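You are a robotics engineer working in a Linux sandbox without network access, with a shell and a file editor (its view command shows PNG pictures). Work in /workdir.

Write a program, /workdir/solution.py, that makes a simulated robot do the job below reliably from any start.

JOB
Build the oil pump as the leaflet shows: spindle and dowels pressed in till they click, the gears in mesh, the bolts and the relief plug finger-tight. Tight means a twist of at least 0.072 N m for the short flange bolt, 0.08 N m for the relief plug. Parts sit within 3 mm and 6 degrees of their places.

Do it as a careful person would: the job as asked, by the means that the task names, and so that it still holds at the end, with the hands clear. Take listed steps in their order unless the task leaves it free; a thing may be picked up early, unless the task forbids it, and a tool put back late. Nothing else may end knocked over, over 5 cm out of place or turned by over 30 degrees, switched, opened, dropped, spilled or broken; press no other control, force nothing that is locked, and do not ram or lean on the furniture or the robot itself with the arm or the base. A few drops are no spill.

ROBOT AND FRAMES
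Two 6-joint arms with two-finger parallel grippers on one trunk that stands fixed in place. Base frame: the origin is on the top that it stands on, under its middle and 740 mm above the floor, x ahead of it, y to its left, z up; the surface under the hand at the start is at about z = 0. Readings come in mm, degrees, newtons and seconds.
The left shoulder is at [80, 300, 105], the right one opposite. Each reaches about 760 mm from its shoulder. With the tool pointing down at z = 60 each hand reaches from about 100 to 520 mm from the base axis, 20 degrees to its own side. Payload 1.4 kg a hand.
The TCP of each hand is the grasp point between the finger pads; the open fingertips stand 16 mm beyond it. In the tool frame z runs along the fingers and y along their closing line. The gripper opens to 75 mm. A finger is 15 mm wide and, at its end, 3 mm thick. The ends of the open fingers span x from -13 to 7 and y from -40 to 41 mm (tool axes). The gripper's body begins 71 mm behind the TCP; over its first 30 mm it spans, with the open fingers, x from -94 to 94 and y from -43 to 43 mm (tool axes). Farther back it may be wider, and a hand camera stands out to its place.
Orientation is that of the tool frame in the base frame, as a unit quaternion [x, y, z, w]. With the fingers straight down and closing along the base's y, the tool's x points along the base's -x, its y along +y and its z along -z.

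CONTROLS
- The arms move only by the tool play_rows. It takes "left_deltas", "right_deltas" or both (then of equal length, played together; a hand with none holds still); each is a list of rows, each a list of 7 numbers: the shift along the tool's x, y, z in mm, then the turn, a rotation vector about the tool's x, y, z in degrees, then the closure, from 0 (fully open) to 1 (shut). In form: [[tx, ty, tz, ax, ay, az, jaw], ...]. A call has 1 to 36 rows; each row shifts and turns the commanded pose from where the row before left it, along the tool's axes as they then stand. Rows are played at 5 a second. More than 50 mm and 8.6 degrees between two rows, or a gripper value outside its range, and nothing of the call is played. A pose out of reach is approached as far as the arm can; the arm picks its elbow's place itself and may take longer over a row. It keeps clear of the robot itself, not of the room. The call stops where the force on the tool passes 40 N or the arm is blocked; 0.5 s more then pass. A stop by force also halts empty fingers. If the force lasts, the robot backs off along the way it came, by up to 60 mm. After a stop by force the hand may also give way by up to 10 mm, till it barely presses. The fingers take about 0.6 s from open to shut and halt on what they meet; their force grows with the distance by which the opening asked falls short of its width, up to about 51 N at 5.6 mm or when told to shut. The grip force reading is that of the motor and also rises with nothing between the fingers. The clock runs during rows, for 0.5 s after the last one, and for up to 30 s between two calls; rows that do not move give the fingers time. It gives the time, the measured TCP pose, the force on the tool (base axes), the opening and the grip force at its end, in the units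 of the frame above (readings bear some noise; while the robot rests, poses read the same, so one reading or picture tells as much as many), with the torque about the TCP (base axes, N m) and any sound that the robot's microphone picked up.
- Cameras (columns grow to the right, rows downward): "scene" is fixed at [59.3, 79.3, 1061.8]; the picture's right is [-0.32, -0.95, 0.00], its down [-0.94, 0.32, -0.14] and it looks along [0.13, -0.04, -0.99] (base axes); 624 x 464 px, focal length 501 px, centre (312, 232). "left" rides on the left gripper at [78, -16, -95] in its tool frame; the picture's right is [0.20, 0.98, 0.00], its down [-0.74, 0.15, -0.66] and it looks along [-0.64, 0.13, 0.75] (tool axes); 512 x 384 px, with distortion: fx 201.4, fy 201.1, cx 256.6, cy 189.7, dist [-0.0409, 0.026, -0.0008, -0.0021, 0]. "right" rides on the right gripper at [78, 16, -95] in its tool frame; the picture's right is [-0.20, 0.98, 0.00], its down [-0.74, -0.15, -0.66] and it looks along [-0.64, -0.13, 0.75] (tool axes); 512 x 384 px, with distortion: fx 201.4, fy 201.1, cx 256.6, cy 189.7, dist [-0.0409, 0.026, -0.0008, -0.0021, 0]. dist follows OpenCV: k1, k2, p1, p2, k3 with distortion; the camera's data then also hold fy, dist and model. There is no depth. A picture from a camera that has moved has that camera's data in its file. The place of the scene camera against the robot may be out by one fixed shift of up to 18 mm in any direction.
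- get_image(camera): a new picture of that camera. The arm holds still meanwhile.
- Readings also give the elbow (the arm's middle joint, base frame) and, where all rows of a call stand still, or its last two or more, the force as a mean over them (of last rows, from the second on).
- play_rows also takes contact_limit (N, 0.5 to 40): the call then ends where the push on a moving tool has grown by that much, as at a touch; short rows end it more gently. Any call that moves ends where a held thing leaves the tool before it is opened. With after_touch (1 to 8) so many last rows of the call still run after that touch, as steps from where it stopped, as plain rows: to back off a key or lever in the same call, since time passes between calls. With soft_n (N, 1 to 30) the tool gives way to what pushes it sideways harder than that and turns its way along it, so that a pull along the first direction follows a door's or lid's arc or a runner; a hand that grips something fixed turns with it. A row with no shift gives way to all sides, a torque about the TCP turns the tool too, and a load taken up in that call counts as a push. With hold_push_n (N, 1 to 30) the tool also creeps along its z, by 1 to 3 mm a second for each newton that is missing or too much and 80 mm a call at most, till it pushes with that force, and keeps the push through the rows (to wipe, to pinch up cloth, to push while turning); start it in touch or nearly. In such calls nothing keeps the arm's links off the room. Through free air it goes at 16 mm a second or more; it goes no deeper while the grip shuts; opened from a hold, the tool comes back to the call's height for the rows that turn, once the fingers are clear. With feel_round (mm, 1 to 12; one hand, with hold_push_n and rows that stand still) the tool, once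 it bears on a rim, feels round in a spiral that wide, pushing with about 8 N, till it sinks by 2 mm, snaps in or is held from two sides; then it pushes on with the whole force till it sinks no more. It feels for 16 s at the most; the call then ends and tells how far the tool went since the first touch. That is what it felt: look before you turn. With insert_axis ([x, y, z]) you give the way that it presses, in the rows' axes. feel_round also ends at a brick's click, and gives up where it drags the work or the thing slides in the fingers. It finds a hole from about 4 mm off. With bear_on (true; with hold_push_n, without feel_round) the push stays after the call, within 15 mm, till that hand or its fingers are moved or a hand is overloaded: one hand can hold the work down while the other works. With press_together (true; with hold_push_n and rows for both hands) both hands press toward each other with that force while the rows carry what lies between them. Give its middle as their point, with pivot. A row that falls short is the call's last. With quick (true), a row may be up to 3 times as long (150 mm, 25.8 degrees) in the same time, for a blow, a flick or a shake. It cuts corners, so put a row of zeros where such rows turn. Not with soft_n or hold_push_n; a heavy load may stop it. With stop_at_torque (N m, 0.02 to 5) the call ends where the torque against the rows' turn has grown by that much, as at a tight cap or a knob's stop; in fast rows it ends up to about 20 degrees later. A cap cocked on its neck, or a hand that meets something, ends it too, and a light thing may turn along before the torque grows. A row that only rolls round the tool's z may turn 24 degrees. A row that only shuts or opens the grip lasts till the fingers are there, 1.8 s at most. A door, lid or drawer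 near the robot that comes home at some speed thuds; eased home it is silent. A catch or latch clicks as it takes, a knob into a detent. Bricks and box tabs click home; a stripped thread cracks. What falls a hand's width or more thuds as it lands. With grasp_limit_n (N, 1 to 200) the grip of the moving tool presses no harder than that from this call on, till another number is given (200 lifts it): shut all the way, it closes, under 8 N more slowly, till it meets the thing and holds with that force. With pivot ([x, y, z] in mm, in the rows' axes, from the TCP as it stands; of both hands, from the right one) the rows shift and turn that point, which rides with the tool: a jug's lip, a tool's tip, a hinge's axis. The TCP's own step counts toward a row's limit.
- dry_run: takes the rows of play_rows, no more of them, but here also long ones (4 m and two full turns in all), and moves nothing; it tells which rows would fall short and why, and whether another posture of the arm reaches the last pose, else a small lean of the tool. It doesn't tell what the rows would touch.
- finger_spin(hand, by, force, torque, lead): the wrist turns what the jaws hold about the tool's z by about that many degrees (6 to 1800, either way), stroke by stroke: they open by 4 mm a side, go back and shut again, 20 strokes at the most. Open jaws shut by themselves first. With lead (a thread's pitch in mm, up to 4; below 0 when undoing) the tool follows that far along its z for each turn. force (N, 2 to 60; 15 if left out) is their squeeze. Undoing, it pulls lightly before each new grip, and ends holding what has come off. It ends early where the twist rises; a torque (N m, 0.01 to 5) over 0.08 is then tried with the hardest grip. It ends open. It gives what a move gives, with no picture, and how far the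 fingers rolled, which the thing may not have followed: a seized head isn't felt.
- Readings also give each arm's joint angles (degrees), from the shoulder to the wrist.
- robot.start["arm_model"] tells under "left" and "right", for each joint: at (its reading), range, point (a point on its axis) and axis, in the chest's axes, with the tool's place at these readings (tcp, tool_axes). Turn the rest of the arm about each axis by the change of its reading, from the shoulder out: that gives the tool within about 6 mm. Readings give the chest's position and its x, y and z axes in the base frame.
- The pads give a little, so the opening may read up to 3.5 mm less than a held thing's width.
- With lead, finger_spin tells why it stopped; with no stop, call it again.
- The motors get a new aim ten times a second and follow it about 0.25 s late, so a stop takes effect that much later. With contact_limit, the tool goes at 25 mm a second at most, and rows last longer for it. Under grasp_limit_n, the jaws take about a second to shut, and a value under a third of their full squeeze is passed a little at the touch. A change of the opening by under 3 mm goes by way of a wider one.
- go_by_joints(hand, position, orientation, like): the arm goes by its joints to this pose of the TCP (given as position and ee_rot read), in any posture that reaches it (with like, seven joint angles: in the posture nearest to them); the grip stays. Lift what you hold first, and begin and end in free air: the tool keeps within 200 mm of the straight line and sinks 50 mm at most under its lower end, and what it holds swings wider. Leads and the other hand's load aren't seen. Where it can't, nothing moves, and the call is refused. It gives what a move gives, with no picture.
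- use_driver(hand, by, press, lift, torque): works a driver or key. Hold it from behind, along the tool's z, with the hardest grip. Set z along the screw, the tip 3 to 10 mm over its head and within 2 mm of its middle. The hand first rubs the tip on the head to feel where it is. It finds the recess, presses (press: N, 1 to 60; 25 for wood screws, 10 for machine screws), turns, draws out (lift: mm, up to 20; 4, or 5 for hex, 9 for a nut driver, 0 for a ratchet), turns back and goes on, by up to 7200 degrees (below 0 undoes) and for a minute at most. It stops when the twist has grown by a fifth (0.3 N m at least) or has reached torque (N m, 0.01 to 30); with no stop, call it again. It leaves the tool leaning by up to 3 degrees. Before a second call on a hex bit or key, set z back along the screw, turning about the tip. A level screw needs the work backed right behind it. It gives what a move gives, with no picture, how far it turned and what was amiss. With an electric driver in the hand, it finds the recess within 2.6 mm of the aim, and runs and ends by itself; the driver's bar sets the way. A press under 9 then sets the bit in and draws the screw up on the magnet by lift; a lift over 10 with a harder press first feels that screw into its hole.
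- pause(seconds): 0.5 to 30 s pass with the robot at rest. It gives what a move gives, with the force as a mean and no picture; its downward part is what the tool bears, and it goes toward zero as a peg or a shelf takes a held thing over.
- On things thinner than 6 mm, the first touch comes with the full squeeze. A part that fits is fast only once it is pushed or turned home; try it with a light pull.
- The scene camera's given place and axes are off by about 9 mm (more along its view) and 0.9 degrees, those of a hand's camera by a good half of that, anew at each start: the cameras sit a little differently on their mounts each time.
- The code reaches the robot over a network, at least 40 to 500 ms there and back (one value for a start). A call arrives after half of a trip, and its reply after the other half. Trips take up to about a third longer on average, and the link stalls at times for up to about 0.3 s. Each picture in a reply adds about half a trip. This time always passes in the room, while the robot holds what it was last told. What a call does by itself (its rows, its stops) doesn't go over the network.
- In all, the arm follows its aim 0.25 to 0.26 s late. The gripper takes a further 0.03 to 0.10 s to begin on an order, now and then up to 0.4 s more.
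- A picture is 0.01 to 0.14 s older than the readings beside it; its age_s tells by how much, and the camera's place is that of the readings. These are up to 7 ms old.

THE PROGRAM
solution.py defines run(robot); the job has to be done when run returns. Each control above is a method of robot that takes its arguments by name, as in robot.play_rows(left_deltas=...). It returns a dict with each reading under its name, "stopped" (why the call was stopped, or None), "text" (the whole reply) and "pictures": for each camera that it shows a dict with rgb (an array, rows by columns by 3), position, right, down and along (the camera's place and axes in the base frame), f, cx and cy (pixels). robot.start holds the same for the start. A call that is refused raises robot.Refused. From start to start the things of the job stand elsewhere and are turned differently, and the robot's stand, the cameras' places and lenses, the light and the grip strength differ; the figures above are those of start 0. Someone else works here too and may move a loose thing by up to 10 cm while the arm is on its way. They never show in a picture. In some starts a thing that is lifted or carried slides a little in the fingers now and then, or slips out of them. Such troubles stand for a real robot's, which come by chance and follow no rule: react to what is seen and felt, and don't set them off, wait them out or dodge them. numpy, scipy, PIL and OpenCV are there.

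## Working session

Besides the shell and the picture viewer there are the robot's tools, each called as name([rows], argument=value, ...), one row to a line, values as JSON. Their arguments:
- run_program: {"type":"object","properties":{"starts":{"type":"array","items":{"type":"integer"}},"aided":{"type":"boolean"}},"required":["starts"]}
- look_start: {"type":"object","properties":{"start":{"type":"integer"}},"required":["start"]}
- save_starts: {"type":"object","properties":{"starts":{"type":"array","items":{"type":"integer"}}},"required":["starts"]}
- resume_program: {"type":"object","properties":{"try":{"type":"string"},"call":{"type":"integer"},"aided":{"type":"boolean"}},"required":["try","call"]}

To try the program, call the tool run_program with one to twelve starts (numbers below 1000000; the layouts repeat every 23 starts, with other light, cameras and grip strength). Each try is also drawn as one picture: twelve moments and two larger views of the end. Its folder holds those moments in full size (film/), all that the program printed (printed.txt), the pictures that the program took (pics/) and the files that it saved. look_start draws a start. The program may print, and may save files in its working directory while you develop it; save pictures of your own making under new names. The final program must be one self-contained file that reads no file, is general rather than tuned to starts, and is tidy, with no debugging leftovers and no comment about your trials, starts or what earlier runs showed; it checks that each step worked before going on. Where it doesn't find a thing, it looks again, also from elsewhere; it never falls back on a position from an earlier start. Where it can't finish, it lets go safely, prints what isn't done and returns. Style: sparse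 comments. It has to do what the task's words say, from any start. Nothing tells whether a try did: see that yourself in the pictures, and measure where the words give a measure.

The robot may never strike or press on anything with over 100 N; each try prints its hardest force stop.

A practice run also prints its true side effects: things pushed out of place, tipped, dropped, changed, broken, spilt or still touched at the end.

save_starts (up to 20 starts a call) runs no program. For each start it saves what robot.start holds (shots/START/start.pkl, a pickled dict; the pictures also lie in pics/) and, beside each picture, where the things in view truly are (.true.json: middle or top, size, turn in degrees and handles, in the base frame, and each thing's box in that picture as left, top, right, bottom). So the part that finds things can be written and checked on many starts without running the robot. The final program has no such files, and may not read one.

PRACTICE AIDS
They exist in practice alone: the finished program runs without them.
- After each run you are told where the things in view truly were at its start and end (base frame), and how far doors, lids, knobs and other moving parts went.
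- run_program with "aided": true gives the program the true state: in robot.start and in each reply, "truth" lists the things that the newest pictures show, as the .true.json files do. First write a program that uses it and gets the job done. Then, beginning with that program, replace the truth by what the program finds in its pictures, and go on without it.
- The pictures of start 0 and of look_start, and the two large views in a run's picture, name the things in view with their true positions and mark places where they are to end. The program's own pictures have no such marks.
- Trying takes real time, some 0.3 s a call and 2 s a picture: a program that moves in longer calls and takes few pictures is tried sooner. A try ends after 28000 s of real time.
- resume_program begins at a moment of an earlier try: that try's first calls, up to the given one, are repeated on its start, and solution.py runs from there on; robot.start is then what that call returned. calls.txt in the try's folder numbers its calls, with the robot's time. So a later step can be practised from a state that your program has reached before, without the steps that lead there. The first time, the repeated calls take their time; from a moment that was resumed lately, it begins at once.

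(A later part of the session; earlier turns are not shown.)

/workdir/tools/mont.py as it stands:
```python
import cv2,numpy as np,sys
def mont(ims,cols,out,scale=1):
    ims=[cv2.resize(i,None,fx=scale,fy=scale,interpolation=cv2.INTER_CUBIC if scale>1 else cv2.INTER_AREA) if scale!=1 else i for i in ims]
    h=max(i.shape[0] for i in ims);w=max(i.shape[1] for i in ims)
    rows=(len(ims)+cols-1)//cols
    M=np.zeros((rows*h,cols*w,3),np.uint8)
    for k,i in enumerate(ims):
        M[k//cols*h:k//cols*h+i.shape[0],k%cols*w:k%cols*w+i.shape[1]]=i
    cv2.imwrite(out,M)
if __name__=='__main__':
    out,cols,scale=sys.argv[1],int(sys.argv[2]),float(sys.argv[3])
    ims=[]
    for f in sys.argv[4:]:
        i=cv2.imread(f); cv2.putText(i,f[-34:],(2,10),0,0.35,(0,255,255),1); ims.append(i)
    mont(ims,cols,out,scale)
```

```bash
cd /workdir; cat > tools/lay.py <<'E'
import json,glob,pickle,numpy as np,cv2,os,sys
sys.path.insert(0,'tools')
from mont import mont
L={}
for s in sorted(int(x) for x in os.listdir('shots')):
    th=L.setdefault(s%23,{})
    for c in ['scene','left','right']:
        for t in json.load(open(f'shots/{s}/pics/000_{c}.true.json'))['things']:
            if not any(k[0]==t['name'] and np.linalg.norm(np.subtract(k[1],t['centre']))<3 for k in th):
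                th[(t['name'],tuple(t['centre']))]=t
pickle.dump({k:list(v.values()) for k,v in L.items()},open('layouts.pkl','wb'))
ims=[]
sc=0.42
def P(x,y): return (int(310-y*sc),int(330-x*sc))
ab={'oil pump body':'BODY','idler gear':'ig','drive gear':'dg','pump cover':'cov','relief plunger':'pl','idler spindle':'sp','dowel':'d','short flange bolt':'b','relief plug':'PG'}
for k in range(23):
    im=np.full((360,620,3),255,np.uint8)
    cv2.rectangle(im,(0,0),(619,359),(0,0,0))
    for y in(300,-300): cv2.circle(im,P(60,y),int(45*sc),(0,0,0),-1); cv2.circle(im,P(60,y),int(500*sc),(200,200,200),1)
    cv2.circle(im,P(0,0),int(50*sc),(90,0,0),-1)
    print(k,len(L[k]),sorted(set(t['name'] for t in L[k].values())-set(ab)), [ (t['name'],t['tilt']) for t in L[k].values() if t['tilt']], [(t['centre'],t['yaw']) for t in L[k].values() if t['name']=='oil pump body'])
    for t in L[k].values():
        a=np.radians(t['yaw']);u=np.array([np.cos(a),np.sin(a)]);v=np.array([-u[1],u[0]]);c=np.array(t['centre'][:2])
        pts=[P(*(c+i*u*t['size'][0]/2+j*v*t['size'][1]/2)) for i,j in[(1,1),(1,-1),(-1,-1),(-1,1)]]
        cv2.polylines(im,[np.array(pts)],True,(0,0,255) if t['name'] in ab else (150,150,150),1)
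        if t['name'] in ab: cv2.putText(im,ab[t['name']],P(c[0]+8,c[1]-8),0,0.4,(200,0,0),1)
        if t['name'] in('oil pump body','pump cover'): cv2.line(im,P(*c),P(*(c+u*60)),(0,150,0),2)
    cv2.putText(im,str(k),(5,20),0,0.7,(0,0,0),2)
    ims.append(im)
mont(ims[:12],3,'v/l1.png');mont(ims[12:],3,'v/l2.png')
import collections
sz=collections.defaultdict(set)
for k in L:
    for t in L[k].values(): sz[t['name']].add((tuple(t['size']),tuple(t['foot_top_z']),tuple(t.keys())))
for k,v in sz.items(): print(k,v)
E
python3 tools/lay.py
```

```text
0 17 ['leaflet', 'pump parts holder', 'red bench bin', 'short bolt holder'] [] [([286.0, 61.0, 25.0], 56.0)]
1 17 ['leaflet', 'pump parts holder', 'red bench bin', 'short bolt holder'] [] [([197.0, -135.0, 25.0], 177.0)]
2 16 ['leaflet', 'pump parts holder', 'short bolt holder'] [] [([376.0, 202.0, 25.0], 118.0)]
3 16 ['leaflet', 'pump parts holder', 'short bolt holder'] [] [([333.0, 272.0, 25.0], -96.0)]
4 17 ['leaflet', 'pump parts holder', 'red bench bin', 'short bolt holder'] [] [([297.0, -167.0, 25.0], -96.0)]
5 16 ['leaflet', 'pump parts holder', 'short bolt holder'] [('idler spindle', 90)] [([236.0, 33.0, 25.0], 92.0)]
6 17 ['leaflet', 'pump parts holder', 'red bench bin', 'short bolt holder'] [] [([153.0, -89.0, 25.0], -110.0)]
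7 16 ['leaflet', 'pump parts holder', 'short bolt holder'] [] [([361.0, -79.0, 25.0], 25.0)]
8 16 ['leaflet', 'pump parts holder', 'short bolt holder'] [] [([263.0, -104.0, 25.0], 127.0)]
9 16 ['leaflet', 'pump parts holder', 'short bolt holder'] [] [([233.0, 122.0, 25.0], 0.0)]
10 16 ['leaflet', 'pump parts holder', 'short bolt holder'] [] [([281.0, -3.0, 25.0], -149.0)]
11 17 ['leaflet', 'pump parts holder', 'red bench bin', 'short bolt holder'] [] [([319.0, 165.0, 25.0], -91.0)]
12 17 ['leaflet', 'pump parts holder', 'red bench bin', 'short bolt holder'] [] [([347.0, -142.0, 25.0], 23.0)]
13 16 ['leaflet', 'pump parts holder', 'short bolt holder'] [] [([115.0, 76.0, 25.0], -89.0)]
14 16 ['leaflet', 'pump parts holder', 'short bolt holder'] [] [([232.0, 103.0, 25.0], -4.0)]
15 17 ['leaflet', 'pump parts holder', 'red bench bin', 'short bolt holder'] [] [([368.0, 199.0, 25.0], -2.0)]
16 16 ['leaflet', 'pump parts holder', 'short bolt holder'] [] [([294.0, 177.0, 25.0], -31.0)]
17 16 ['leaflet', 'pump parts holder', 'short bolt holder'] [] [([359.0, -33.0, 25.0], 44.0)]
18 17 ['leaflet', 'pump parts holder', 'red bench bin', 'short bolt holder'] [] [([155.0, -2.0, 25.0], 74.0)]
19 16 ['leaflet', 'pump parts holder', 'red bench bin', 'short bolt holder'] [] [([127.0, -73.0, 25.0], -57.0)]
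20 16 ['leaflet', 'pump parts holder', 'short bolt holder'] [] [([368.0, -82.0, 25.0], -60.0)]
21 16 ['leaflet', 'pump parts holder', 'short bolt holder'] [] [([333.0, 39.0, 25.0], -153.0)]
22 17 ['leaflet', 'pump parts holder', 'red bench bin', 'short bolt holder'] [] [([207.0, -172.0, 25.0], 115.0)]
oil pump body {((147.0, 58.0, 50.0), (0.0, 50.0), ('name', 'centre', 'size', 'yaw', 'tilt', 'foot_top_z', 'box'))}
idler gear {((37.0, 38.0, 20.0), (0.0, 20.0), ('name', 'centre', 'size', 'yaw', 'tilt', 'foot_top_z', 'box'))}
drive gear {((37.0, 38.0, 56.0), (0.0, 57.0), ('name', 'centre', 'size', 'yaw', 'tilt', 'foot_top_z', 'box'))}
pump cover {((108.0, 58.0, 15.0), (0.0, 15.0), ('name', 'centre', 'size', 'yaw', 'tilt', 'foot_top_z', 'box'))}
relief plunger {((16.0, 16.0, 18.0), (0.0, 18.0), ('name', 'centre', 'size', 'yaw', 'tilt', 'foot_top_z', 'box'))}
idler spindle {((12.0, 12.0, 40.0), (0.0, 40.0), ('name', 'centre', 'size', 'yaw', 'tilt', 'foot_top_z', 'box')), ((12.0, 12.0, 40.0), (-1.0, 13.0), ('name', 'centre', 'size', 'yaw', 'tilt', 'foot_top_z', 'box')), ((12.0, 12.0, 40.0), (0.0, 40.0), ('name', 'centre', 'size', 'yaw', 'tilt', 'foot_top_z'))}
dowel {((10.0, 10.0, 23.0), (0.0, 23.0), ('name', 'centre', 'size', 'yaw', 'tilt', 'foot_top_z', 'box')), ((10.0, 10.0, 23.0), (0.0, 23.0), ('name', 'centre', 'size', 'yaw', 'tilt', 'foot_top_z'))}
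short flange bolt {((17.0, 17.0, 36.0), (0.0, 36.0), ('name', 'centre', 'size', 'yaw', 'tilt', 'foot_top_z', 'box')), ((17.0, 17.0, 36.0), (0.0, 36.0), ('name', 'centre', 'size', 'yaw', 'tilt', 'foot_top_z'))}
relief plug {((24.0, 24.0, 36.0), (0.0, 37.0), ('name', 'centre', 'size', 'yaw', 'tilt', 'foot_top_z', 'box'))}
pump parts holder {((140.0, 92.0, 14.0), (0.0, 14.0), ('name', 'centre', 'size', 'yaw', 'tilt', 'foot_top_z', 'box'))}
short bolt holder {((144.0, 84.0, 22.0), (0.0, 22.0), ('name', 'centre', 'size', 'yaw', 'tilt', 'foot_top_z', 'box'))}
leaflet {((420.0, 193.0, 265.0), (0.0, 265.0), ('name', 'centre', 'size', 'yaw', 'tilt', 'foot_top_z', 'box'))}
red bench bin {((200.0, 140.0, 75.0), (0.0, 75.0), ('name', 'centre', 'size', 'yaw', 'tilt', 'foot_top_z', 'box')), ((200.0, 140.0, 75.0), (0.0, 75.0), ('name', 'centre', 'size', 'yaw', 'tilt', 'foot_top_z'))}
```

View /workdir/v/l1.png

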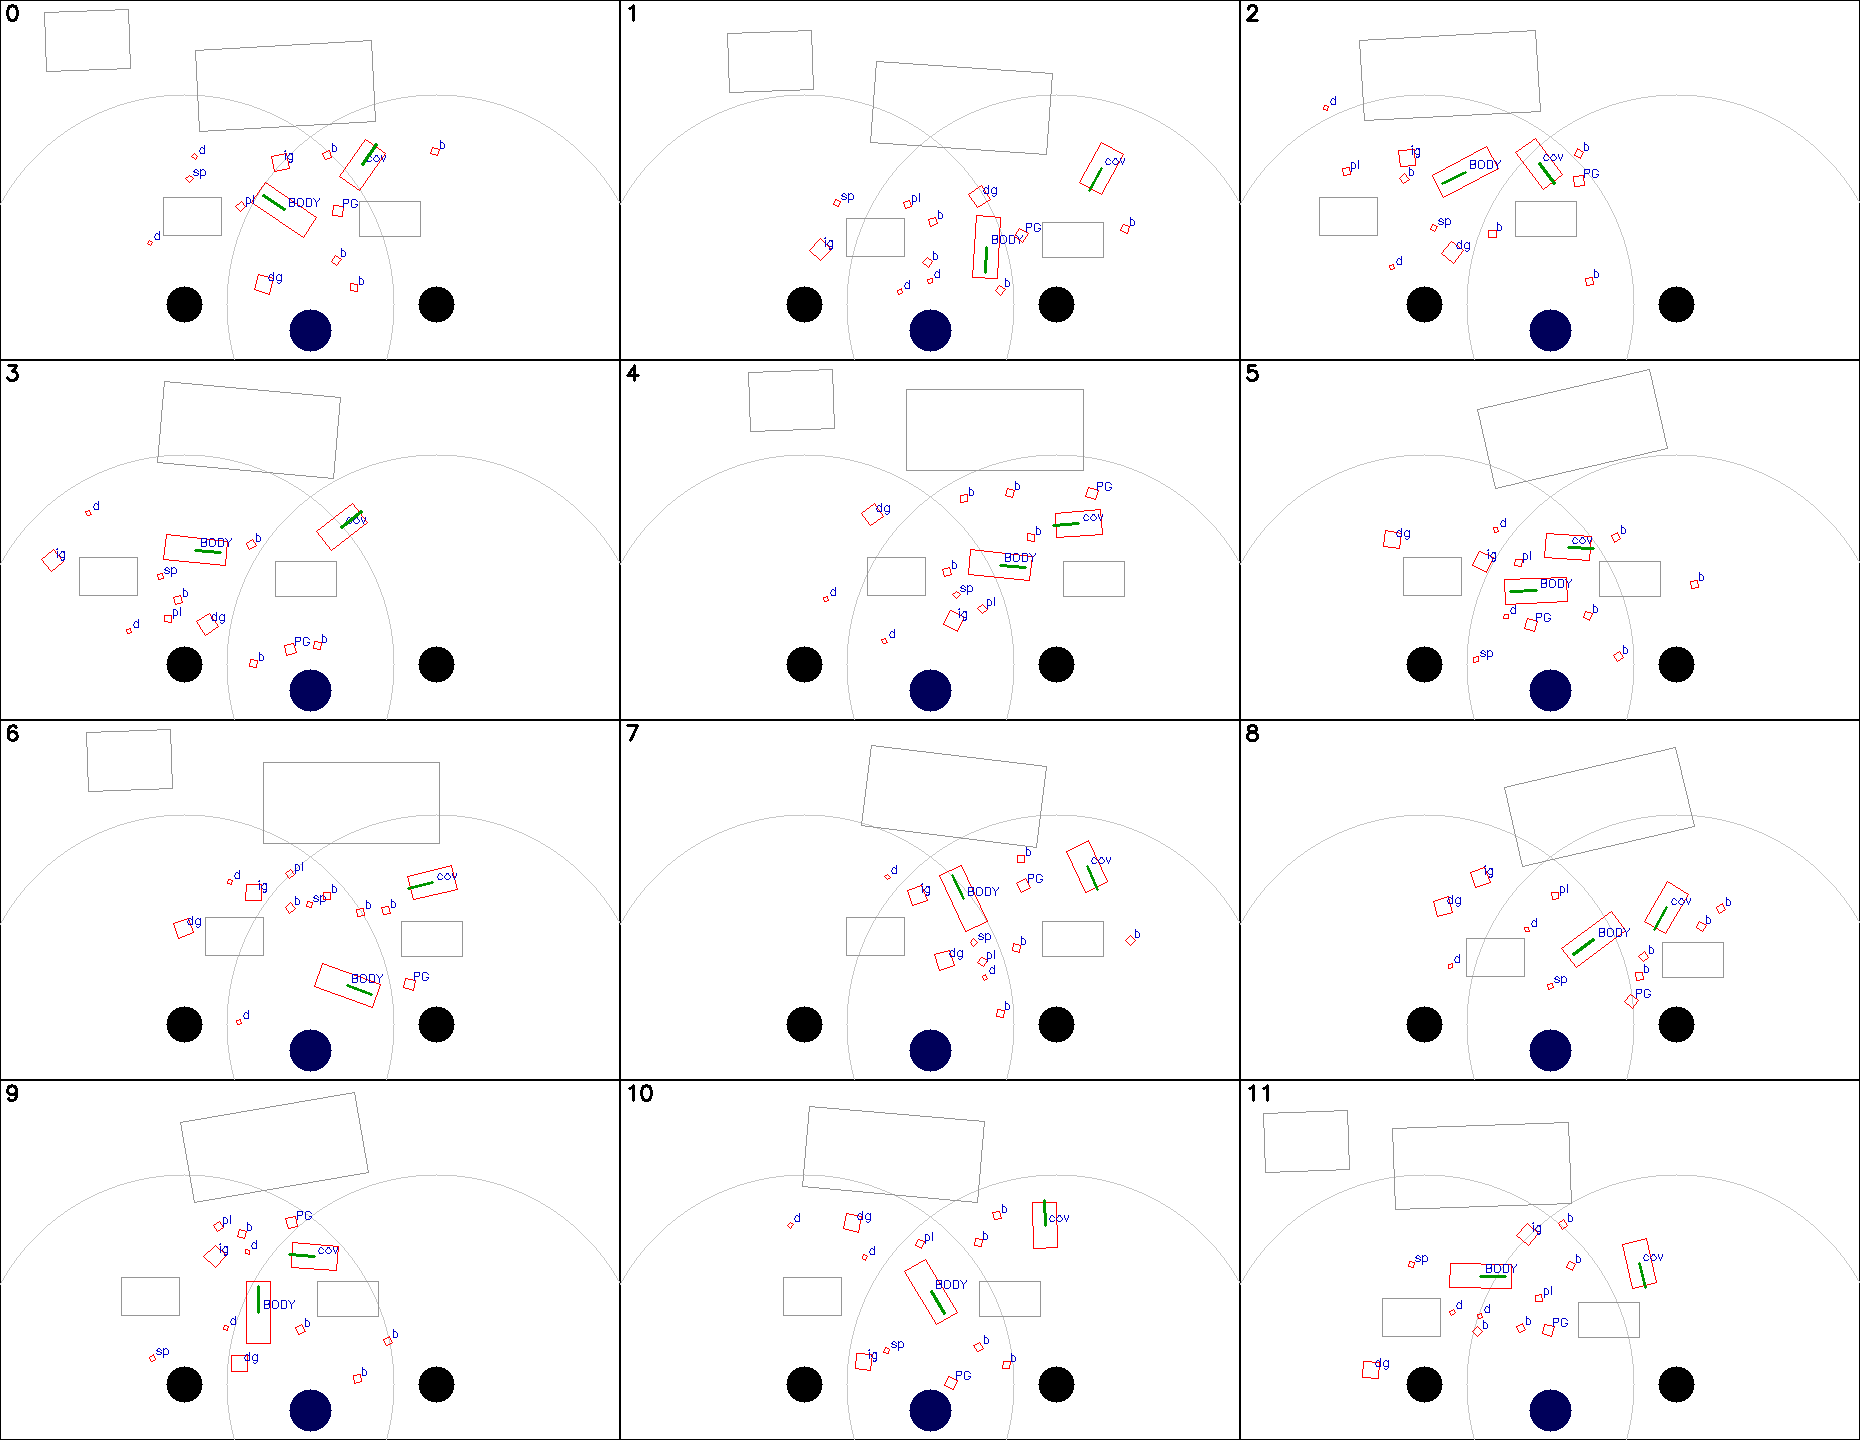

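View /workdir/v/l2.png

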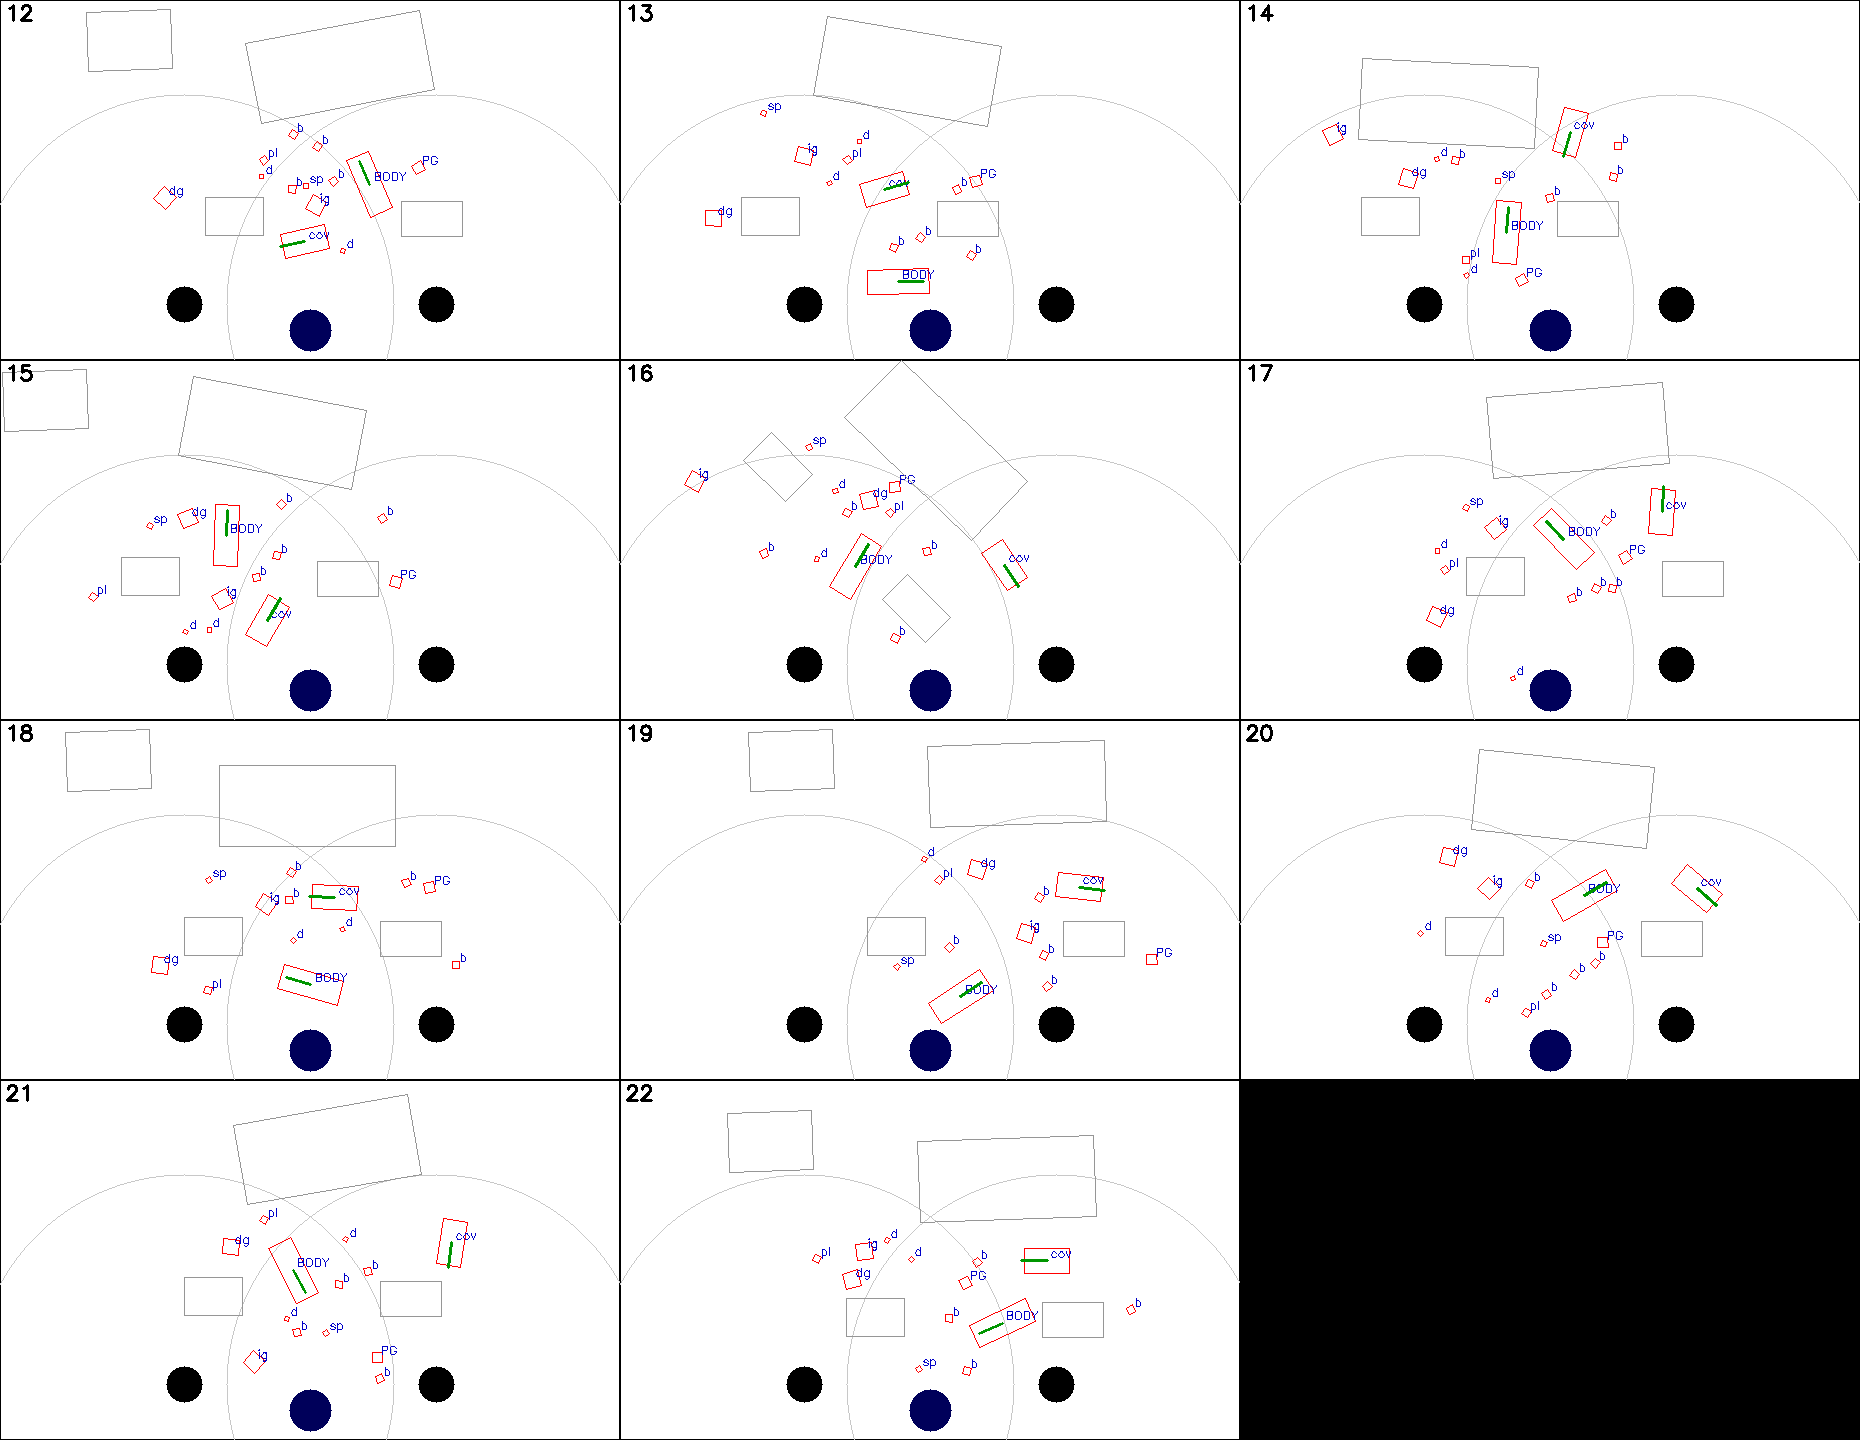

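```bash
cd /workdir; mkdir -p exp; cat > exp/lib0.py <<'E'
import numpy as np, cv2, pickle, time
from scipy.spatial.transform import Rotation as Rot
LOG=[]
def rotv(v): return Rot.from_rotvec(v).as_matrix()
def down(yaw,pitch=0):
    "yaw 0: as at start. pitch>0 swings the fingers forward (away from the camera side)"
    return rotv([0,0,np.radians(yaw)])@rotv([0,-np.radians(pitch),0])@np.diag([-1.,1,-1])
class Arm:
    def __init__(s,robot,side):
        s.r=robot;s.side=side;s.last=robot.start;s.jaw=0.
        s.p,s.R=s.meas()
    def meas(s):
        return np.array(s.last[s.side+'_position'],float),Rot.from_quat(s.last[s.side+'_ee_rot']).as_matrix()
    def note(s,tag,r):
        s.last=r
        d={k:v for k,v in r.items()}
        d['tag']=tag;d['side']=s.side;d['cmd']=(s.p.copy(),s.R.copy())
        LOG.append(d)
        p,R=s.meas()
        print(len(LOG)-1,tag,s.side,'t',r['time_s'],'p',p,'err',np.round(p-s.p,1),np.round(np.degrees(Rot.from_matrix(R@s.R.T).as_rotvec()),1),'F',r[s.side+'_wrist_force'],'w',r[s.side+'_gripper_width'],r[s.side+'_gripper_force'],r['stopped'])
        return r
    def rows(s,p,R,step=40,astep=8):
        p=np.array(p,float)
        rv=Rot.from_matrix(s.R.T@R).as_rotvec()
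        n=max(1,int(np.ceil(max(np.linalg.norm(p-s.p)/step,np.degrees(np.linalg.norm(rv))/astep))))
        out=[];Rk=s.R
        for k in range(n):
            out.append([*(Rk.T@(p-s.p)/n),*np.degrees(rv/n),s.jaw]);Rk=Rk@rotv(rv/n)
        return [[float(x) for x in r] for r in out]
    def move(s,p,R=None,step=40,astep=8,tag='move',**kw):
        R=s.R if R is None else R
        rows=s.rows(p,R,step,astep)
        s.p=np.array(p,float);s.R=R
        for i in range(0,len(rows),36):
            r=s.r.play_rows(**{s.side+'_deltas':rows[i:i+36]},**kw)
        return s.note(tag,r)
    def still(s,n=2,tag='still',**kw):
        return s.note(tag,s.r.play_rows(**{s.side+'_deltas':[[0,0,0,0,0,0,s.jaw]]*n},**kw))
    def grip(s,j,n=2,**kw):
        s.jaw=j;return s.still(n,'grip',**kw)
    def pic(s,tag='pic',cam=None):
        return s.note(tag,s.r.get_image(camera=cam or s.side))
def save(): pickle.dump(LOG,open('log.pkl','wb'))
E
cat > exp/e1.py <<'E'
def run(robot):
    t0=time.time()
    L=Arm(robot,'left');R=Arm(robot,'right')
    try:
        print([x for x in dir(robot) if not x.startswith('_')])
        r=L.still();print(r['text']);print({k:v for k,v in r.items() if k not in('text','truth')}.keys(), r.get('pictures'))
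        L.still();L.still()
        L.move([330,250,180],down(-20,25));L.still();L.still()
        r=L.pic();print(r['text']);print(r.get('truth'))
        for p,y,pt in [([520,170,210],0,30),([520,60,210],0,30),([480,170,130],0,30),([470,60,120],0,30)]:
            r=L.move(p,down(y,pt));print(r['text'][-300:]);L.pic('leaf')
        L.move([400,200,160],down(0,30))
        L.move([290,70,90],down(-34,0));L.pic('body')
        L.move([290,70,90],down(-100,0));L.pic('body')
        L.move([290,70,110],down(-34,-10));L.pic('body')
        L.move([330,300,150],down(0,0))
        R.move([330,-250,180],down(20,25))
        for p,y,pt in [([530,-50,210],0,30),([490,-50,130],0,30),([470,-50,90],0,30)]:
            r=R.move(p,down(y,pt));R.pic('leaf')
        R.move([380,-130,100],down(55,0));R.move([393,-125,55],down(55,0));R.pic('cover')
        R.move([393,-125,55],down(-35,0));R.pic('cover')
        R.move([393,-125,100],down(-35,0));R.move([283,-67,100],down(40,0));R.move([283,-67,70],down(40,0));R.pic('plug')
        R.move([283,-67,120],down(40,0))
        R.move([300,-300,120],down(0,0))
        for j in (0.5,0.75,1): R.grip(j);R.pic('jaw')
        print(robot.dry_run(right_deltas=[[0,0,-200,0,0,0,0]]))
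    finally:
        save();print(time.time()-t0)
E
cat exp/lib0.py exp/e1.py > solution.py
```

```text
(no output)
```

run_program(starts=[0], aided=true)

```text
start 0: the program crashed; ended at 7 s after 7 calls; force stops 0; side effects: none; picture: runs/006_start0/film.png
truly, at the start (base frame, mm): oil pump body middle [286.0, 61.0, 25.0], turned 56.0 degrees; idler gear middle [399.0, 70.0, 10.0], turned -169.0 degrees; drive gear middle [109.0, 110.0, 28.0], turned -106.0 degrees; pump cover middle [393.0, -125.0, 8.0], turned -35.0 degrees; relief plunger middle [294.0, 165.0, 9.0], turned 41.0 degrees; idler spindle middle [360.0, 287.0, 20.0], turned -42.0 degrees; dowel middle [413.0, 274.0, 12.0], turned -38.0 degrees; short flange bolt middle [425.0, -298.0, 18.0], turned 163.0 degrees; short flange bolt middle [101.0, -105.0, 18.0], turned -94.0 degrees; short flange bolt middle [166.0, -62.0, 18.0], turned -35.0 degrees; short flange bolt middle [416.0, -41.0, 18.0], turned -70.0 degrees; relief plug middle [283.0, -67.0, 18.0], turned 83.0 degrees; pump parts holder middle [270.0, 280.0, 7.0], turned -90.0 degrees; short bolt holder middle [265.0, -190.0, 11.0], turned -90.0 degrees; leaflet middle [581.0, 59.0, 133.0], turned -87.0 degrees; red bench bin middle [690.0, 530.0, 38.0], turned -88.0 degrees
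truly, at the end (base frame, mm): oil pump body middle [286.0, 61.0, 25.0], turned 56.0 degrees; idler gear middle [399.0, 70.0, 10.0], turned -169.0 degrees; drive gear middle [109.0, 110.0, 28.0], turned -106.0 degrees; pump cover middle [393.0, -125.0, 8.0], turned -35.0 degrees; relief plunger middle [294.0, 165.0, 9.0], turned 41.0 degrees; idler spindle middle [360.0, 287.0, 20.0], turned -42.0 degrees; dowel middle [413.0, 274.0, 12.0], turned -38.0 degrees; short flange bolt middle [425.0, -298.0, 18.0], turned 163.0 degrees; short flange bolt middle [101.0, -105.0, 18.0], turned -94.0 degrees; short flange bolt middle [166.0, -62.0, 18.0], turned -35.0 degrees; short flange bolt middle [416.0, -41.0, 18.0], turned -70.0 degrees; relief plug middle [283.0, -67.0, 18.0], turned 83.0 degrees; pump parts holder middle [270.0, 280.0, 7.0], turned -90.0 degrees; short bolt holder middle [265.0, -190.0, 11.0], turned -90.0 degrees; leaflet middle [581.0, 59.0, 133.0], turned -87.0 degrees
 [0.0, 0.01, 0.03]
left_gripper_width: 75.2
left_gripper_force: 0.1
left_joint angles: [0.4, 25.8, 0.0, 74.5, 80.6, 90.0, 0.5]
left_elbow: [195.0, 299.1, 343.0]
right_position: [397.8, -296.9, 120.7]
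right_ee_rot: [0.0, 1.0, 0.002, -0.015]
right_wrist_force: [-0.5, 0.1, 0.2]
right_mean force: [-0.16, 0.2, 0.16]
right_wrist_torque: [0.01, -0.04, -0.02]
right_gripper_width: 75.2
right_gripper_force: 0.0
right_joint angles: [0.4, 26.4, 0.0, 73.3, 82.0, 89.8, 0.3]
right_elbow: [196.8, -298.8, 342.1]
left joints allow a turn about the tool's z of: [120.0, -120.0]
chest position: [0.1, 0.0, 105.0]
chest axes: [[1.0, 0.0, 0.0], [0.0, 1.0, 0.0], [0.0, 0.0, 1.0]]
dict_keys(['stopped', 'time_s', 'left_position', 'left_ee_rot', 'left_wrist_force', 'left_mean force', 'left_wrist_torque', 'left_gripper_width', 'left_gripper_force', 'left_joint angles', 'left_elbow', 'right_position', 'right_ee_rot', 'right_wrist_force', 'right_mean force', 'right_wrist_torque', 'right_gripper_width', 'right_gripper_force', 'right_joint angles', 'right_elbow', "left joints allow a turn about the tool's z of", 'chest position', 'chest axes', 'pictures']) {}
1 still left t 2.1 p [398.9 297.4 118.2] err [ 0.  -0.1  0. ] [0. 0. 0.] F [0.0, 0.7, -0.1] w 75.2 0.1 None
2 still left t 3.2 p [398.9 297.4 118.2] err [ 0.  -0.1  0. ] [0. 0. 0.] F [0.3, -0.6, -0.1] w 75.2 0.1 None
3 move left t 4.8 p [331.8 250.8 180.5] err [1.8 0.8 0.5] [ 0.  -0.1  0.1] F [1.5, -0.3, 1.4] w 75.2 0.0 None
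4 still left t 5.9 p [331.9 250.9 180.4] err [1.9 0.9 0.4] [ 0.1 -0.1  0.1] F [-0.5, 0.2, -0.2] w 75.2 0.1 None
5 still left t 6.9 p [331.9 250.9 180.4] err [1.9 0.9 0.4] [ 0.1 -0.1  0.1] F [0.4, 0.1, 0.8] w 75.2 0.0 None
7.51548171043396
Traceback (most recent call last):
  File "solution.py", line 52, in run
    r=L.pic();print(r['text']);print(r.get('truth'))
  File "solution.py", line 42, in pic
    return s.note(tag,s.r.get_image(camera=cam or s.side))
           ~~~~~~^^^^^^^^^^^^^^^^^^^^^^^^^^^^^^^^^^^^^^^^^
  File "solution.py", line 19, in note
    p,R=s.meas()
        ~~~~~~^^
  File "solution.py", line 13, in meas
    return np.array(s.last[s.side+'_position'],float),Rot.from_quat(s.last[s.side+'_ee_rot']).as_matrix()
                    ~~~~~~^^^^^^^^^^^^^^^^^^^^
KeyError: 'left_position'
```

```bash
cd /workdir; python3 - <<'E'
s=open('exp/lib0.py').read()
s=s.replace("""        return s.note(tag,s.r.get_image(camera=cam or s.side))""","""        r=s.r.get_image(camera=cam or s.side)
        d=dict(s.last);d.update(r);d['tag']=tag;d['side']=s.side;d['cmd']=(s.p.copy(),s.R.copy());LOG.append(d)
        return r""")
open('exp/lib0.py','w').write(s)
E
cat exp/lib0.py exp/e1.py > solution.py; head -5 runs/006_start0/printed.txt; ls -R runs/006_start0; cat runs/006_start0/calls.txt
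```

```text
['Refused', 'start']
0 still left t 1.0 p [398.9 297.4 118.2] err [ 0.  -0.1  0. ] [0. 0. 0.] F [-0.4, -0.3, 0.5] w 75.2 0.1 None
time_s: 1.0
left_position: [398.9, 297.4, 118.2]
left_ee_rot: [-0.001, 1.0, 0.0, -0.008]
runs/006_start0:
calls.txt
film
film.png
log.pkl
pics
printed.txt
solution.py

runs/006_start0/film:
00_0s.png
01_0s.png
02_0s.png
03_6s.png
04_6s.png
05_6s.png
06_6s.png
07_6s.png
08_6s.png
09_7s.png
10_7s.png
11_7s.png

runs/006_start0/pics:
000_left.json
000_left.png
000_right.json
000_right.png
000_scene.json
000_scene.png
008_left.json
008_left.png
1 1.0 s play_rows
2 2.1 s play_rows
3 3.2 s play_rows
4 4.8 s play_rows
5 5.9 s play_rows
6 6.9 s play_rows
7 7.1 s get_image
```

run_program(starts=[0], aided=true)

```text
start 0: the program ran to its end; ended at 52 s after 48 calls; force stops 0; side effects: none; picture: runs/007_start0/film.png
truly, at the start (base frame, mm): oil pump body middle [286.0, 61.0, 25.0], turned 56.0 degrees; idler gear middle [399.0, 70.0, 10.0], turned -169.0 degrees; drive gear middle [109.0, 110.0, 28.0], turned -106.0 degrees; pump cover middle [393.0, -125.0, 8.0], turned -35.0 degrees; relief plunger middle [294.0, 165.0, 9.0], turned 41.0 degrees; idler spindle middle [360.0, 287.0, 20.0], turned -42.0 degrees; dowel middle [413.0, 274.0, 12.0], turned -38.0 degrees; short flange bolt middle [425.0, -298.0, 18.0], turned 163.0 degrees; short flange bolt middle [101.0, -105.0, 18.0], turned -94.0 degrees; short flange bolt middle [166.0, -62.0, 18.0], turned -35.0 degrees; short flange bolt middle [416.0, -41.0, 18.0], turned -70.0 degrees; relief plug middle [283.0, -67.0, 18.0], turned 83.0 degrees; pump parts holder middle [270.0, 280.0, 7.0], turned -90.0 degrees; short bolt holder middle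 [265.0, -190.0, 11.0], turned -90.0 degrees; leaflet middle [581.0, 59.0, 133.0], turned -87.0 degrees; red bench bin middle [690.0, 530.0, 38.0], turned -88.0 degrees
truly, at the end (base frame, mm): oil pump body middle [286.0, 61.0, 25.0], turned 56.0 degrees; idler gear middle [399.0, 70.0, 10.0], turned -169.0 degrees; drive gear middle [109.0, 110.0, 28.0], turned -106.0 degrees; pump cover middle [393.0, -125.0, 8.0], turned -35.0 degrees; relief plunger middle [294.0, 165.0, 9.0], turned 41.0 degrees; idler spindle middle [360.0, 287.0, 20.0], turned -42.0 degrees; dowel middle [207.0, 381.0, 12.0], turned -27.0 degrees; dowel middle [413.0, 274.0, 12.0], turned -38.0 degrees; short flange bolt middle [425.0, -298.0, 18.0], turned 163.0 degrees; short flange bolt middle [101.0, -105.0, 18.0], turned -94.0 degrees; short flange bolt middle [166.0, -62.0, 18.0], turned -35.0 degrees; short flange bolt middle [416.0, -41.0, 18.0], turned -70.0 degrees; relief plug middle [283.0, -67.0, 18.0], turned 83.0 degrees; pump parts holder middle [270.0, 280.0, 7.0], turned -90.0 degrees; short bolt holder middle [265.0, -190.0, 11.0], turned -90.0 degrees; leaflet middle [581.0, 59.0, 133.0], turned -87.0 degrees
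ar posture reaches the last pose from here)', 'right hand would fall short': 'row 1 (row 1: joint 4 at its end (1 is at the shoulder); short by 140.0 mm and 0.0 degrees; no clear posture reaches the last pose from here)', 'truth': [{'name': 'oil pump body', 'centre': [286.0, 61.0, 25.0], 'size': [147.0, 58.0, 50.0], 'yaw': 56.0, 'tilt': 0, 'foot_top_z': [0.0, 50.0]}, {'name': 'idler gear', 'centre': [399.0, 70.0, 10.0], 'size': [37.0, 38.0, 20.0], 'yaw': -169.0, 'tilt': 0, 'foot_top_z': [0.0, 20.0]}, {'name': 'drive gear', 'centre': [109.0, 110.0, 28.0], 'size': [37.0, 38.0, 56.0], 'yaw': -106.0, 'tilt': 0, 'foot_top_z': [0.0, 57.0]}, {'name': 'pump cover', 'centre': [393.0, -125.0, 8.0], 'size': [108.0, 58.0, 15.0], 'yaw': -35.0, 'tilt': 0, 'foot_top_z': [0.0, 15.0]}, {'name': 'relief plunger', 'centre': [294.0, 165.0, 9.0], 'size': [16.0, 16.0, 18.0], 'yaw': 41.0, 'tilt': 0, 'foot_top_z': [0.0, 18.0]}, {'name': 'idler spindle', 'centre': [360.0, 287.0, 20.0], 'size': [12.0, 12.0, 40.0], 'yaw': -42.0, 'tilt': 0, 'foot_top_z': [0.0, 40.0]}, {'name': 'dowel', 'centre': [413.0, 274.0, 12.0], 'size': [10.0, 10.0, 23.0], 'yaw': -38.0, 'tilt': 0, 'foot_top_z': [0.0, 23.0]}, {'name': 'short flange bolt', 'centre': [425.0, -298.0, 18.0], 'size': [17.0, 17.0, 36.0], 'yaw': 163.0, 'tilt': 0, 'foot_top_z': [0.0, 36.0]}, {'name': 'short flange bolt', 'centre': [101.0, -105.0, 18.0], 'size': [17.0, 17.0, 36.0], 'yaw': -94.0, 'tilt': 0, 'foot_top_z': [0.0, 36.0]}, {'name': 'short flange bolt', 'centre': [166.0, -62.0, 18.0], 'size': [17.0, 17.0, 36.0], 'yaw': -35.0, 'tilt': 0, 'foot_top_z': [0.0, 36.0]}, {'name': 'short flange bolt', 'centre': [416.0, -41.0, 18.0], 'size': [17.0, 17.0, 36.0], 'yaw': -70.0, 'tilt': 0, 'foot_top_z': [0.0, 36.0]}, {'name': 'relief plug', 'centre': [283.0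, -67.0, 18.0], 'size': [24.0, 24.0, 36.0], 'yaw': 83.0, 'tilt': 0, 'foot_top_z': [0.0, 37.0]}, {'name': 'pump parts holder', 'centre': [270.0, 280.0, 7.0], 'size': [140.0, 92.0, 14.0], 'yaw': -90.0, 'tilt': 0, 'foot_top_z': [0.0, 14.0]}, {'name': 'short bolt holder', 'centre': [265.0, -190.0, 11.0], 'size': [144.0, 84.0, 22.0], 'yaw': -90.0, 'tilt': 0, 'foot_top_z': [0.0, 22.0]}, {'name': 'leaflet', 'centre': [581.0, 59.0, 133.0], 'size': [420.0, 193.0, 265.0], 'yaw': -87.0, 'tilt': 0, 'foot_top_z': [0.0, 265.0]}, {'name': 'red bench bin', 'centre': [690.0, 530.0, 38.0], 'size': [200.0, 140.0, 75.0], 'yaw': -88.0, 'tilt': 0, 'foot_top_z': [0.0, 75.0]}], 'pictures': {}}
55.097590923309326
```

```bash
cd /workdir; grep -E '^[0-9]+ ' runs/007_start0/printed.txt | cut -c1-170; grep -v -E '^([0-9]+ |left_|right_|chest)' runs/007_start0/printed.txt | cut -c1-250; ls runs/007_start0/pics/*.png; cd runs/007_start0/pics; python3 ../../../tools/mont.py ../../../v/a.png 3 1.2 $(ls *.png | grep -v ^000 | head -12)
```

```text
0 still left t 1.0 p [398.9 297.4 118.2] err [ 0.  -0.1  0. ] [0. 0. 0.] F [-0.4, -0.3, 0.5] w 75.2 0.1 None
1 still left t 2.1 p [398.9 297.4 118.2] err [ 0.  -0.1  0. ] [0. 0. 0.] F [0.0, 0.7, -0.1] w 75.2 0.1 None
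2 still left t 3.2 p [398.9 297.4 118.2] err [ 0.  -0.1  0. ] [0. 0. 0.] F [0.3, -0.6, -0.1] w 75.2 0.1 None
3 move left t 4.8 p [332.  251.  180.5] err [2.  1.  0.5] [0.1 0.  0.2] F [1.8, -0.7, 1.9] w 75.2 0.0 None
4 still left t 5.9 p [331.7 250.5 180.2] err [1.7 0.5 0.2] [0.1 0.1 0.1] F [0.9, 0.2, 0.5] w 75.2 0.0 None
5 still left t 7.0 p [331.6 250.5 180.2] err [1.6 0.5 0.2] [0.1 0.1 0.1] F [0.5, -0.6, 2.0] w 75.2 0.0 None
7 move left t 9.0 p [516.2 172.  206.8] err [-3.8  2.  -3.2] [-0.1  0.9 -0.3] F [-1.8, 0.8, -1.4] w 75.2 0.0 None
9 move left t 10.3 p [515.  125.5 200.8] err [-5.  65.5 -9.2] [ 0.3  1.8 -0.4] F [1.6, -0.2, -0.3] w 75.2 0.1 None
11 move left t 12.1 p [480.5 232.1 132.4] err [ 0.5 62.1  2.4] [-0.4 -1.4  0. ] F [1.6, 1.0, 1.0] w 75.2 0.0 None
13 move left t 13.6 p [467.2 124.9 119.3] err [-2.8 64.9 -0.7] [-0.2 -0.  -0.3] F [-3.1, 2.7, -2.3] w 75.2 0.0 None
15 move left t 15.5 p [401.1 264.1 158.2] err [ 1.1 64.1 -1.8] [-0.1 -0.4  0.2] F [2.3, -0.1, 1.0] w 75.2 0.1 None
16 move left t 17.4 p [290.3 134.1  88.2] err [ 0.3 64.1 -1.8] [ 0.4 -0.2 -0.2] F [-1.3, 0.7, -1.1] w 75.2 0.0 None
18 move left t 20.1 p [289.8 134.4  86.7] err [-0.2 64.4 -3.3] [0.2 0.1 0.3] F [-0.5, 0.0, 0.2] w 75.2 0.0 None
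20 move left t 22.8 p [288.1 133.9 107.5] err [-1.9 63.9 -2.5] [ 0.  -0.  -0.3] F [-1.9, 1.1, -0.9] w 75.2 0.0 None
22 move left t 24.9 p [326.2 366.1 148.2] err [-3.8 66.1 -1.8] [ 0.1 -0.2  0.2] F [-2.3, -1.4, -1.4] w 75.2 0.0 None
23 move right t 26.5 p [ 331.2 -251.2  179.5] err [ 1.2 -1.2 -0.5] [-0.2  0.1 -0.3] F [1.1, 0.1, 0.3] w 75.2 0.1 None
24 move right t 28.8 p [498.1 -83.9 206. ] err [-31.9 -33.9  -4. ] [0.1 0.4 3.5] F [-1.4, -1.2, 1.1] w 75.2 0.0 None
26 move right t 30.3 p [456.9 -85.  121. ] err [-33.1 -35.   -9. ] [-0.2  1.1  3.5] F [4.0, 1.6, 2.2] w 75.2 0.0 None
28 move right t 31.6 p [436.7 -86.1  83. ] err [-33.3 -36.1  -7. ] [-0.1  1.   3.4] F [2.3, 1.9, 1.1] w 75.2 0.1 None
30 move right t 34.2 p [ 351.2 -170.8   96.3] err [-28.8 -40.8  -3.7] [-0.3  0.5  3.2] F [1.4, 1.9, 0.2] w 75.2 0.2 None
31 move right t 35.3 p [ 364.  -165.2   52.9] err [-29.  -40.2  -2.1] [-0.   0.3  3. ] F [0.4, 1.1, 0.9] w 75.2 0.0 None
33 move right t 38.6 p [ 362.5 -165.5   50.1] err [-30.5 -40.5  -4.9] [-0.2  0.9  3.5] F [0.2, 0.1, 0.1] w 75.2 0.0 None
35 move right t 39.9 p [ 362.3 -164.5   93.2] err [-30.7 -39.5  -6.8] [-0.3  1.   3.4] F [-1.4, -0.3, 0.2] w 75.2 0.0 None
36 move right t 42.6 p [ 251.4 -113.4   95.9] err [-31.6 -46.4  -4.1] [-0.1  0.7  2.9] F [2.0, 2.3, 0.8] w 75.2 0.0 None
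37 move right t 43.5 p [ 250.9 -115.4   68.7] err [-32.1 -48.4  -1.3] [0.2 0.3 3.1] F [0.4, 0.8, 0.8] w 75.2 0.1 None
39 move right t 44.8 p [ 249.7 -114.8  115.8] err [-33.3 -47.8  -4.2] [-0.3  0.8  3.1] F [-1.2, -0.9, -0.7] w 75.2 0.2 None
40 move right t 46.7 p [ 279.  -344.9  116.6] err [-21.  -44.9  -3.4] [-0.2  0.5  3.2] F [1.9, 0.5, 0.3] w 75.2 0.1 None
41 grip right t 48.1 p [ 279.1 -344.7  116.5] err [-20.9 -44.7  -3.5] [-0.2  0.6  3.2] F [-0.4, 0.9, 0.3] w 38.0 0.0 None
43 grip right t 49.6 p [ 279.1 -344.7  116.5] err [-20.9 -44.7  -3.5] [-0.2  0.6  3.2] F [-0.4, -0.4, -0.7] w 19.2 0.0 None
45 grip right t 51.2 p [ 279.1 -344.7  116.5] err [-20.9 -44.7  -3.5] [-0.2  0.6  3.2] F [0.1, 0.0, -1.1] w 0.0 38.9 None
['Refused', 'start']
time_s: 1.0
left joints allow a turn about the tool's z of: [120.0, -120.0]
dict_keys(['stopped', 'time_s', 'left_position', 'left_ee_rot', 'left_wrist_force', 'left_mean force', 'left_wrist_torque', 'left_gripper_width', 'left_gripper_force', 'left_joint angles', 'left_elbow', 'right_position', 'right_ee_rot', 'right_wrist_
taken
[{'name': 'oil pump body', 'centre': [286.0, 61.0, 25.0], 'size': [147.0, 58.0, 50.0], 'yaw': 56.0, 'tilt': 0, 'foot_top_z': [0.0, 50.0]}, {'name': 'idler gear', 'centre': [399.0, 70.0, 10.0], 'size': [37.0, 38.0, 20.0], 'yaw': -169.0, 'tilt': 0, 'fo
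ipper_width: 75.2
left joints allow a turn about the tool's z of: [130.0, -100.0]
ripper_width: 75.2
left joints allow a turn about the tool's z of: [10.0, -100.0]
ipper_width: 75.2
left joints allow a turn about the tool's z of: [130.0, -110.0]
ripper_width: 75.2
left joints allow a turn about the tool's z of: [140.0, -90.0]
{'stopped': None, 'text': 'right hand would fall short: row 1 (row 1: joint 4 at its end (1 is at the shoulder); short by 140.0 mm and 0.0 degrees; no clear posture reaches the last pose from here)', 'right hand would fall short': 'row 1 (row 1: join
55.097590923309326
runs/007_start0/pics/000_left.png
runs/007_start0/pics/000_right.png
runs/007_start0/pics/000_scene.png
runs/007_start0/pics/008_left.png
runs/007_start0/pics/010_left.png
runs/007_start0/pics/012_left.png
runs/007_start0/pics/015_left.png
runs/007_start0/pics/017_left.png
runs/007_start0/pics/021_left.png
runs/007_start0/pics/023_left.png
runs/007_start0/pics/026_left.png
runs/007_start0/pics/031_right.png
runs/007_start0/pics/033_right.png
runs/007_start0/pics/035_right.png
runs/007_start0/pics/039_right.png
runs/007_start0/pics/041_right.png
runs/007_start0/pics/046_right.png
runs/007_start0/pics/051_right.png
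runs/007_start0/pics/053_right.png
runs/007_start0/pics/055_right.png
```

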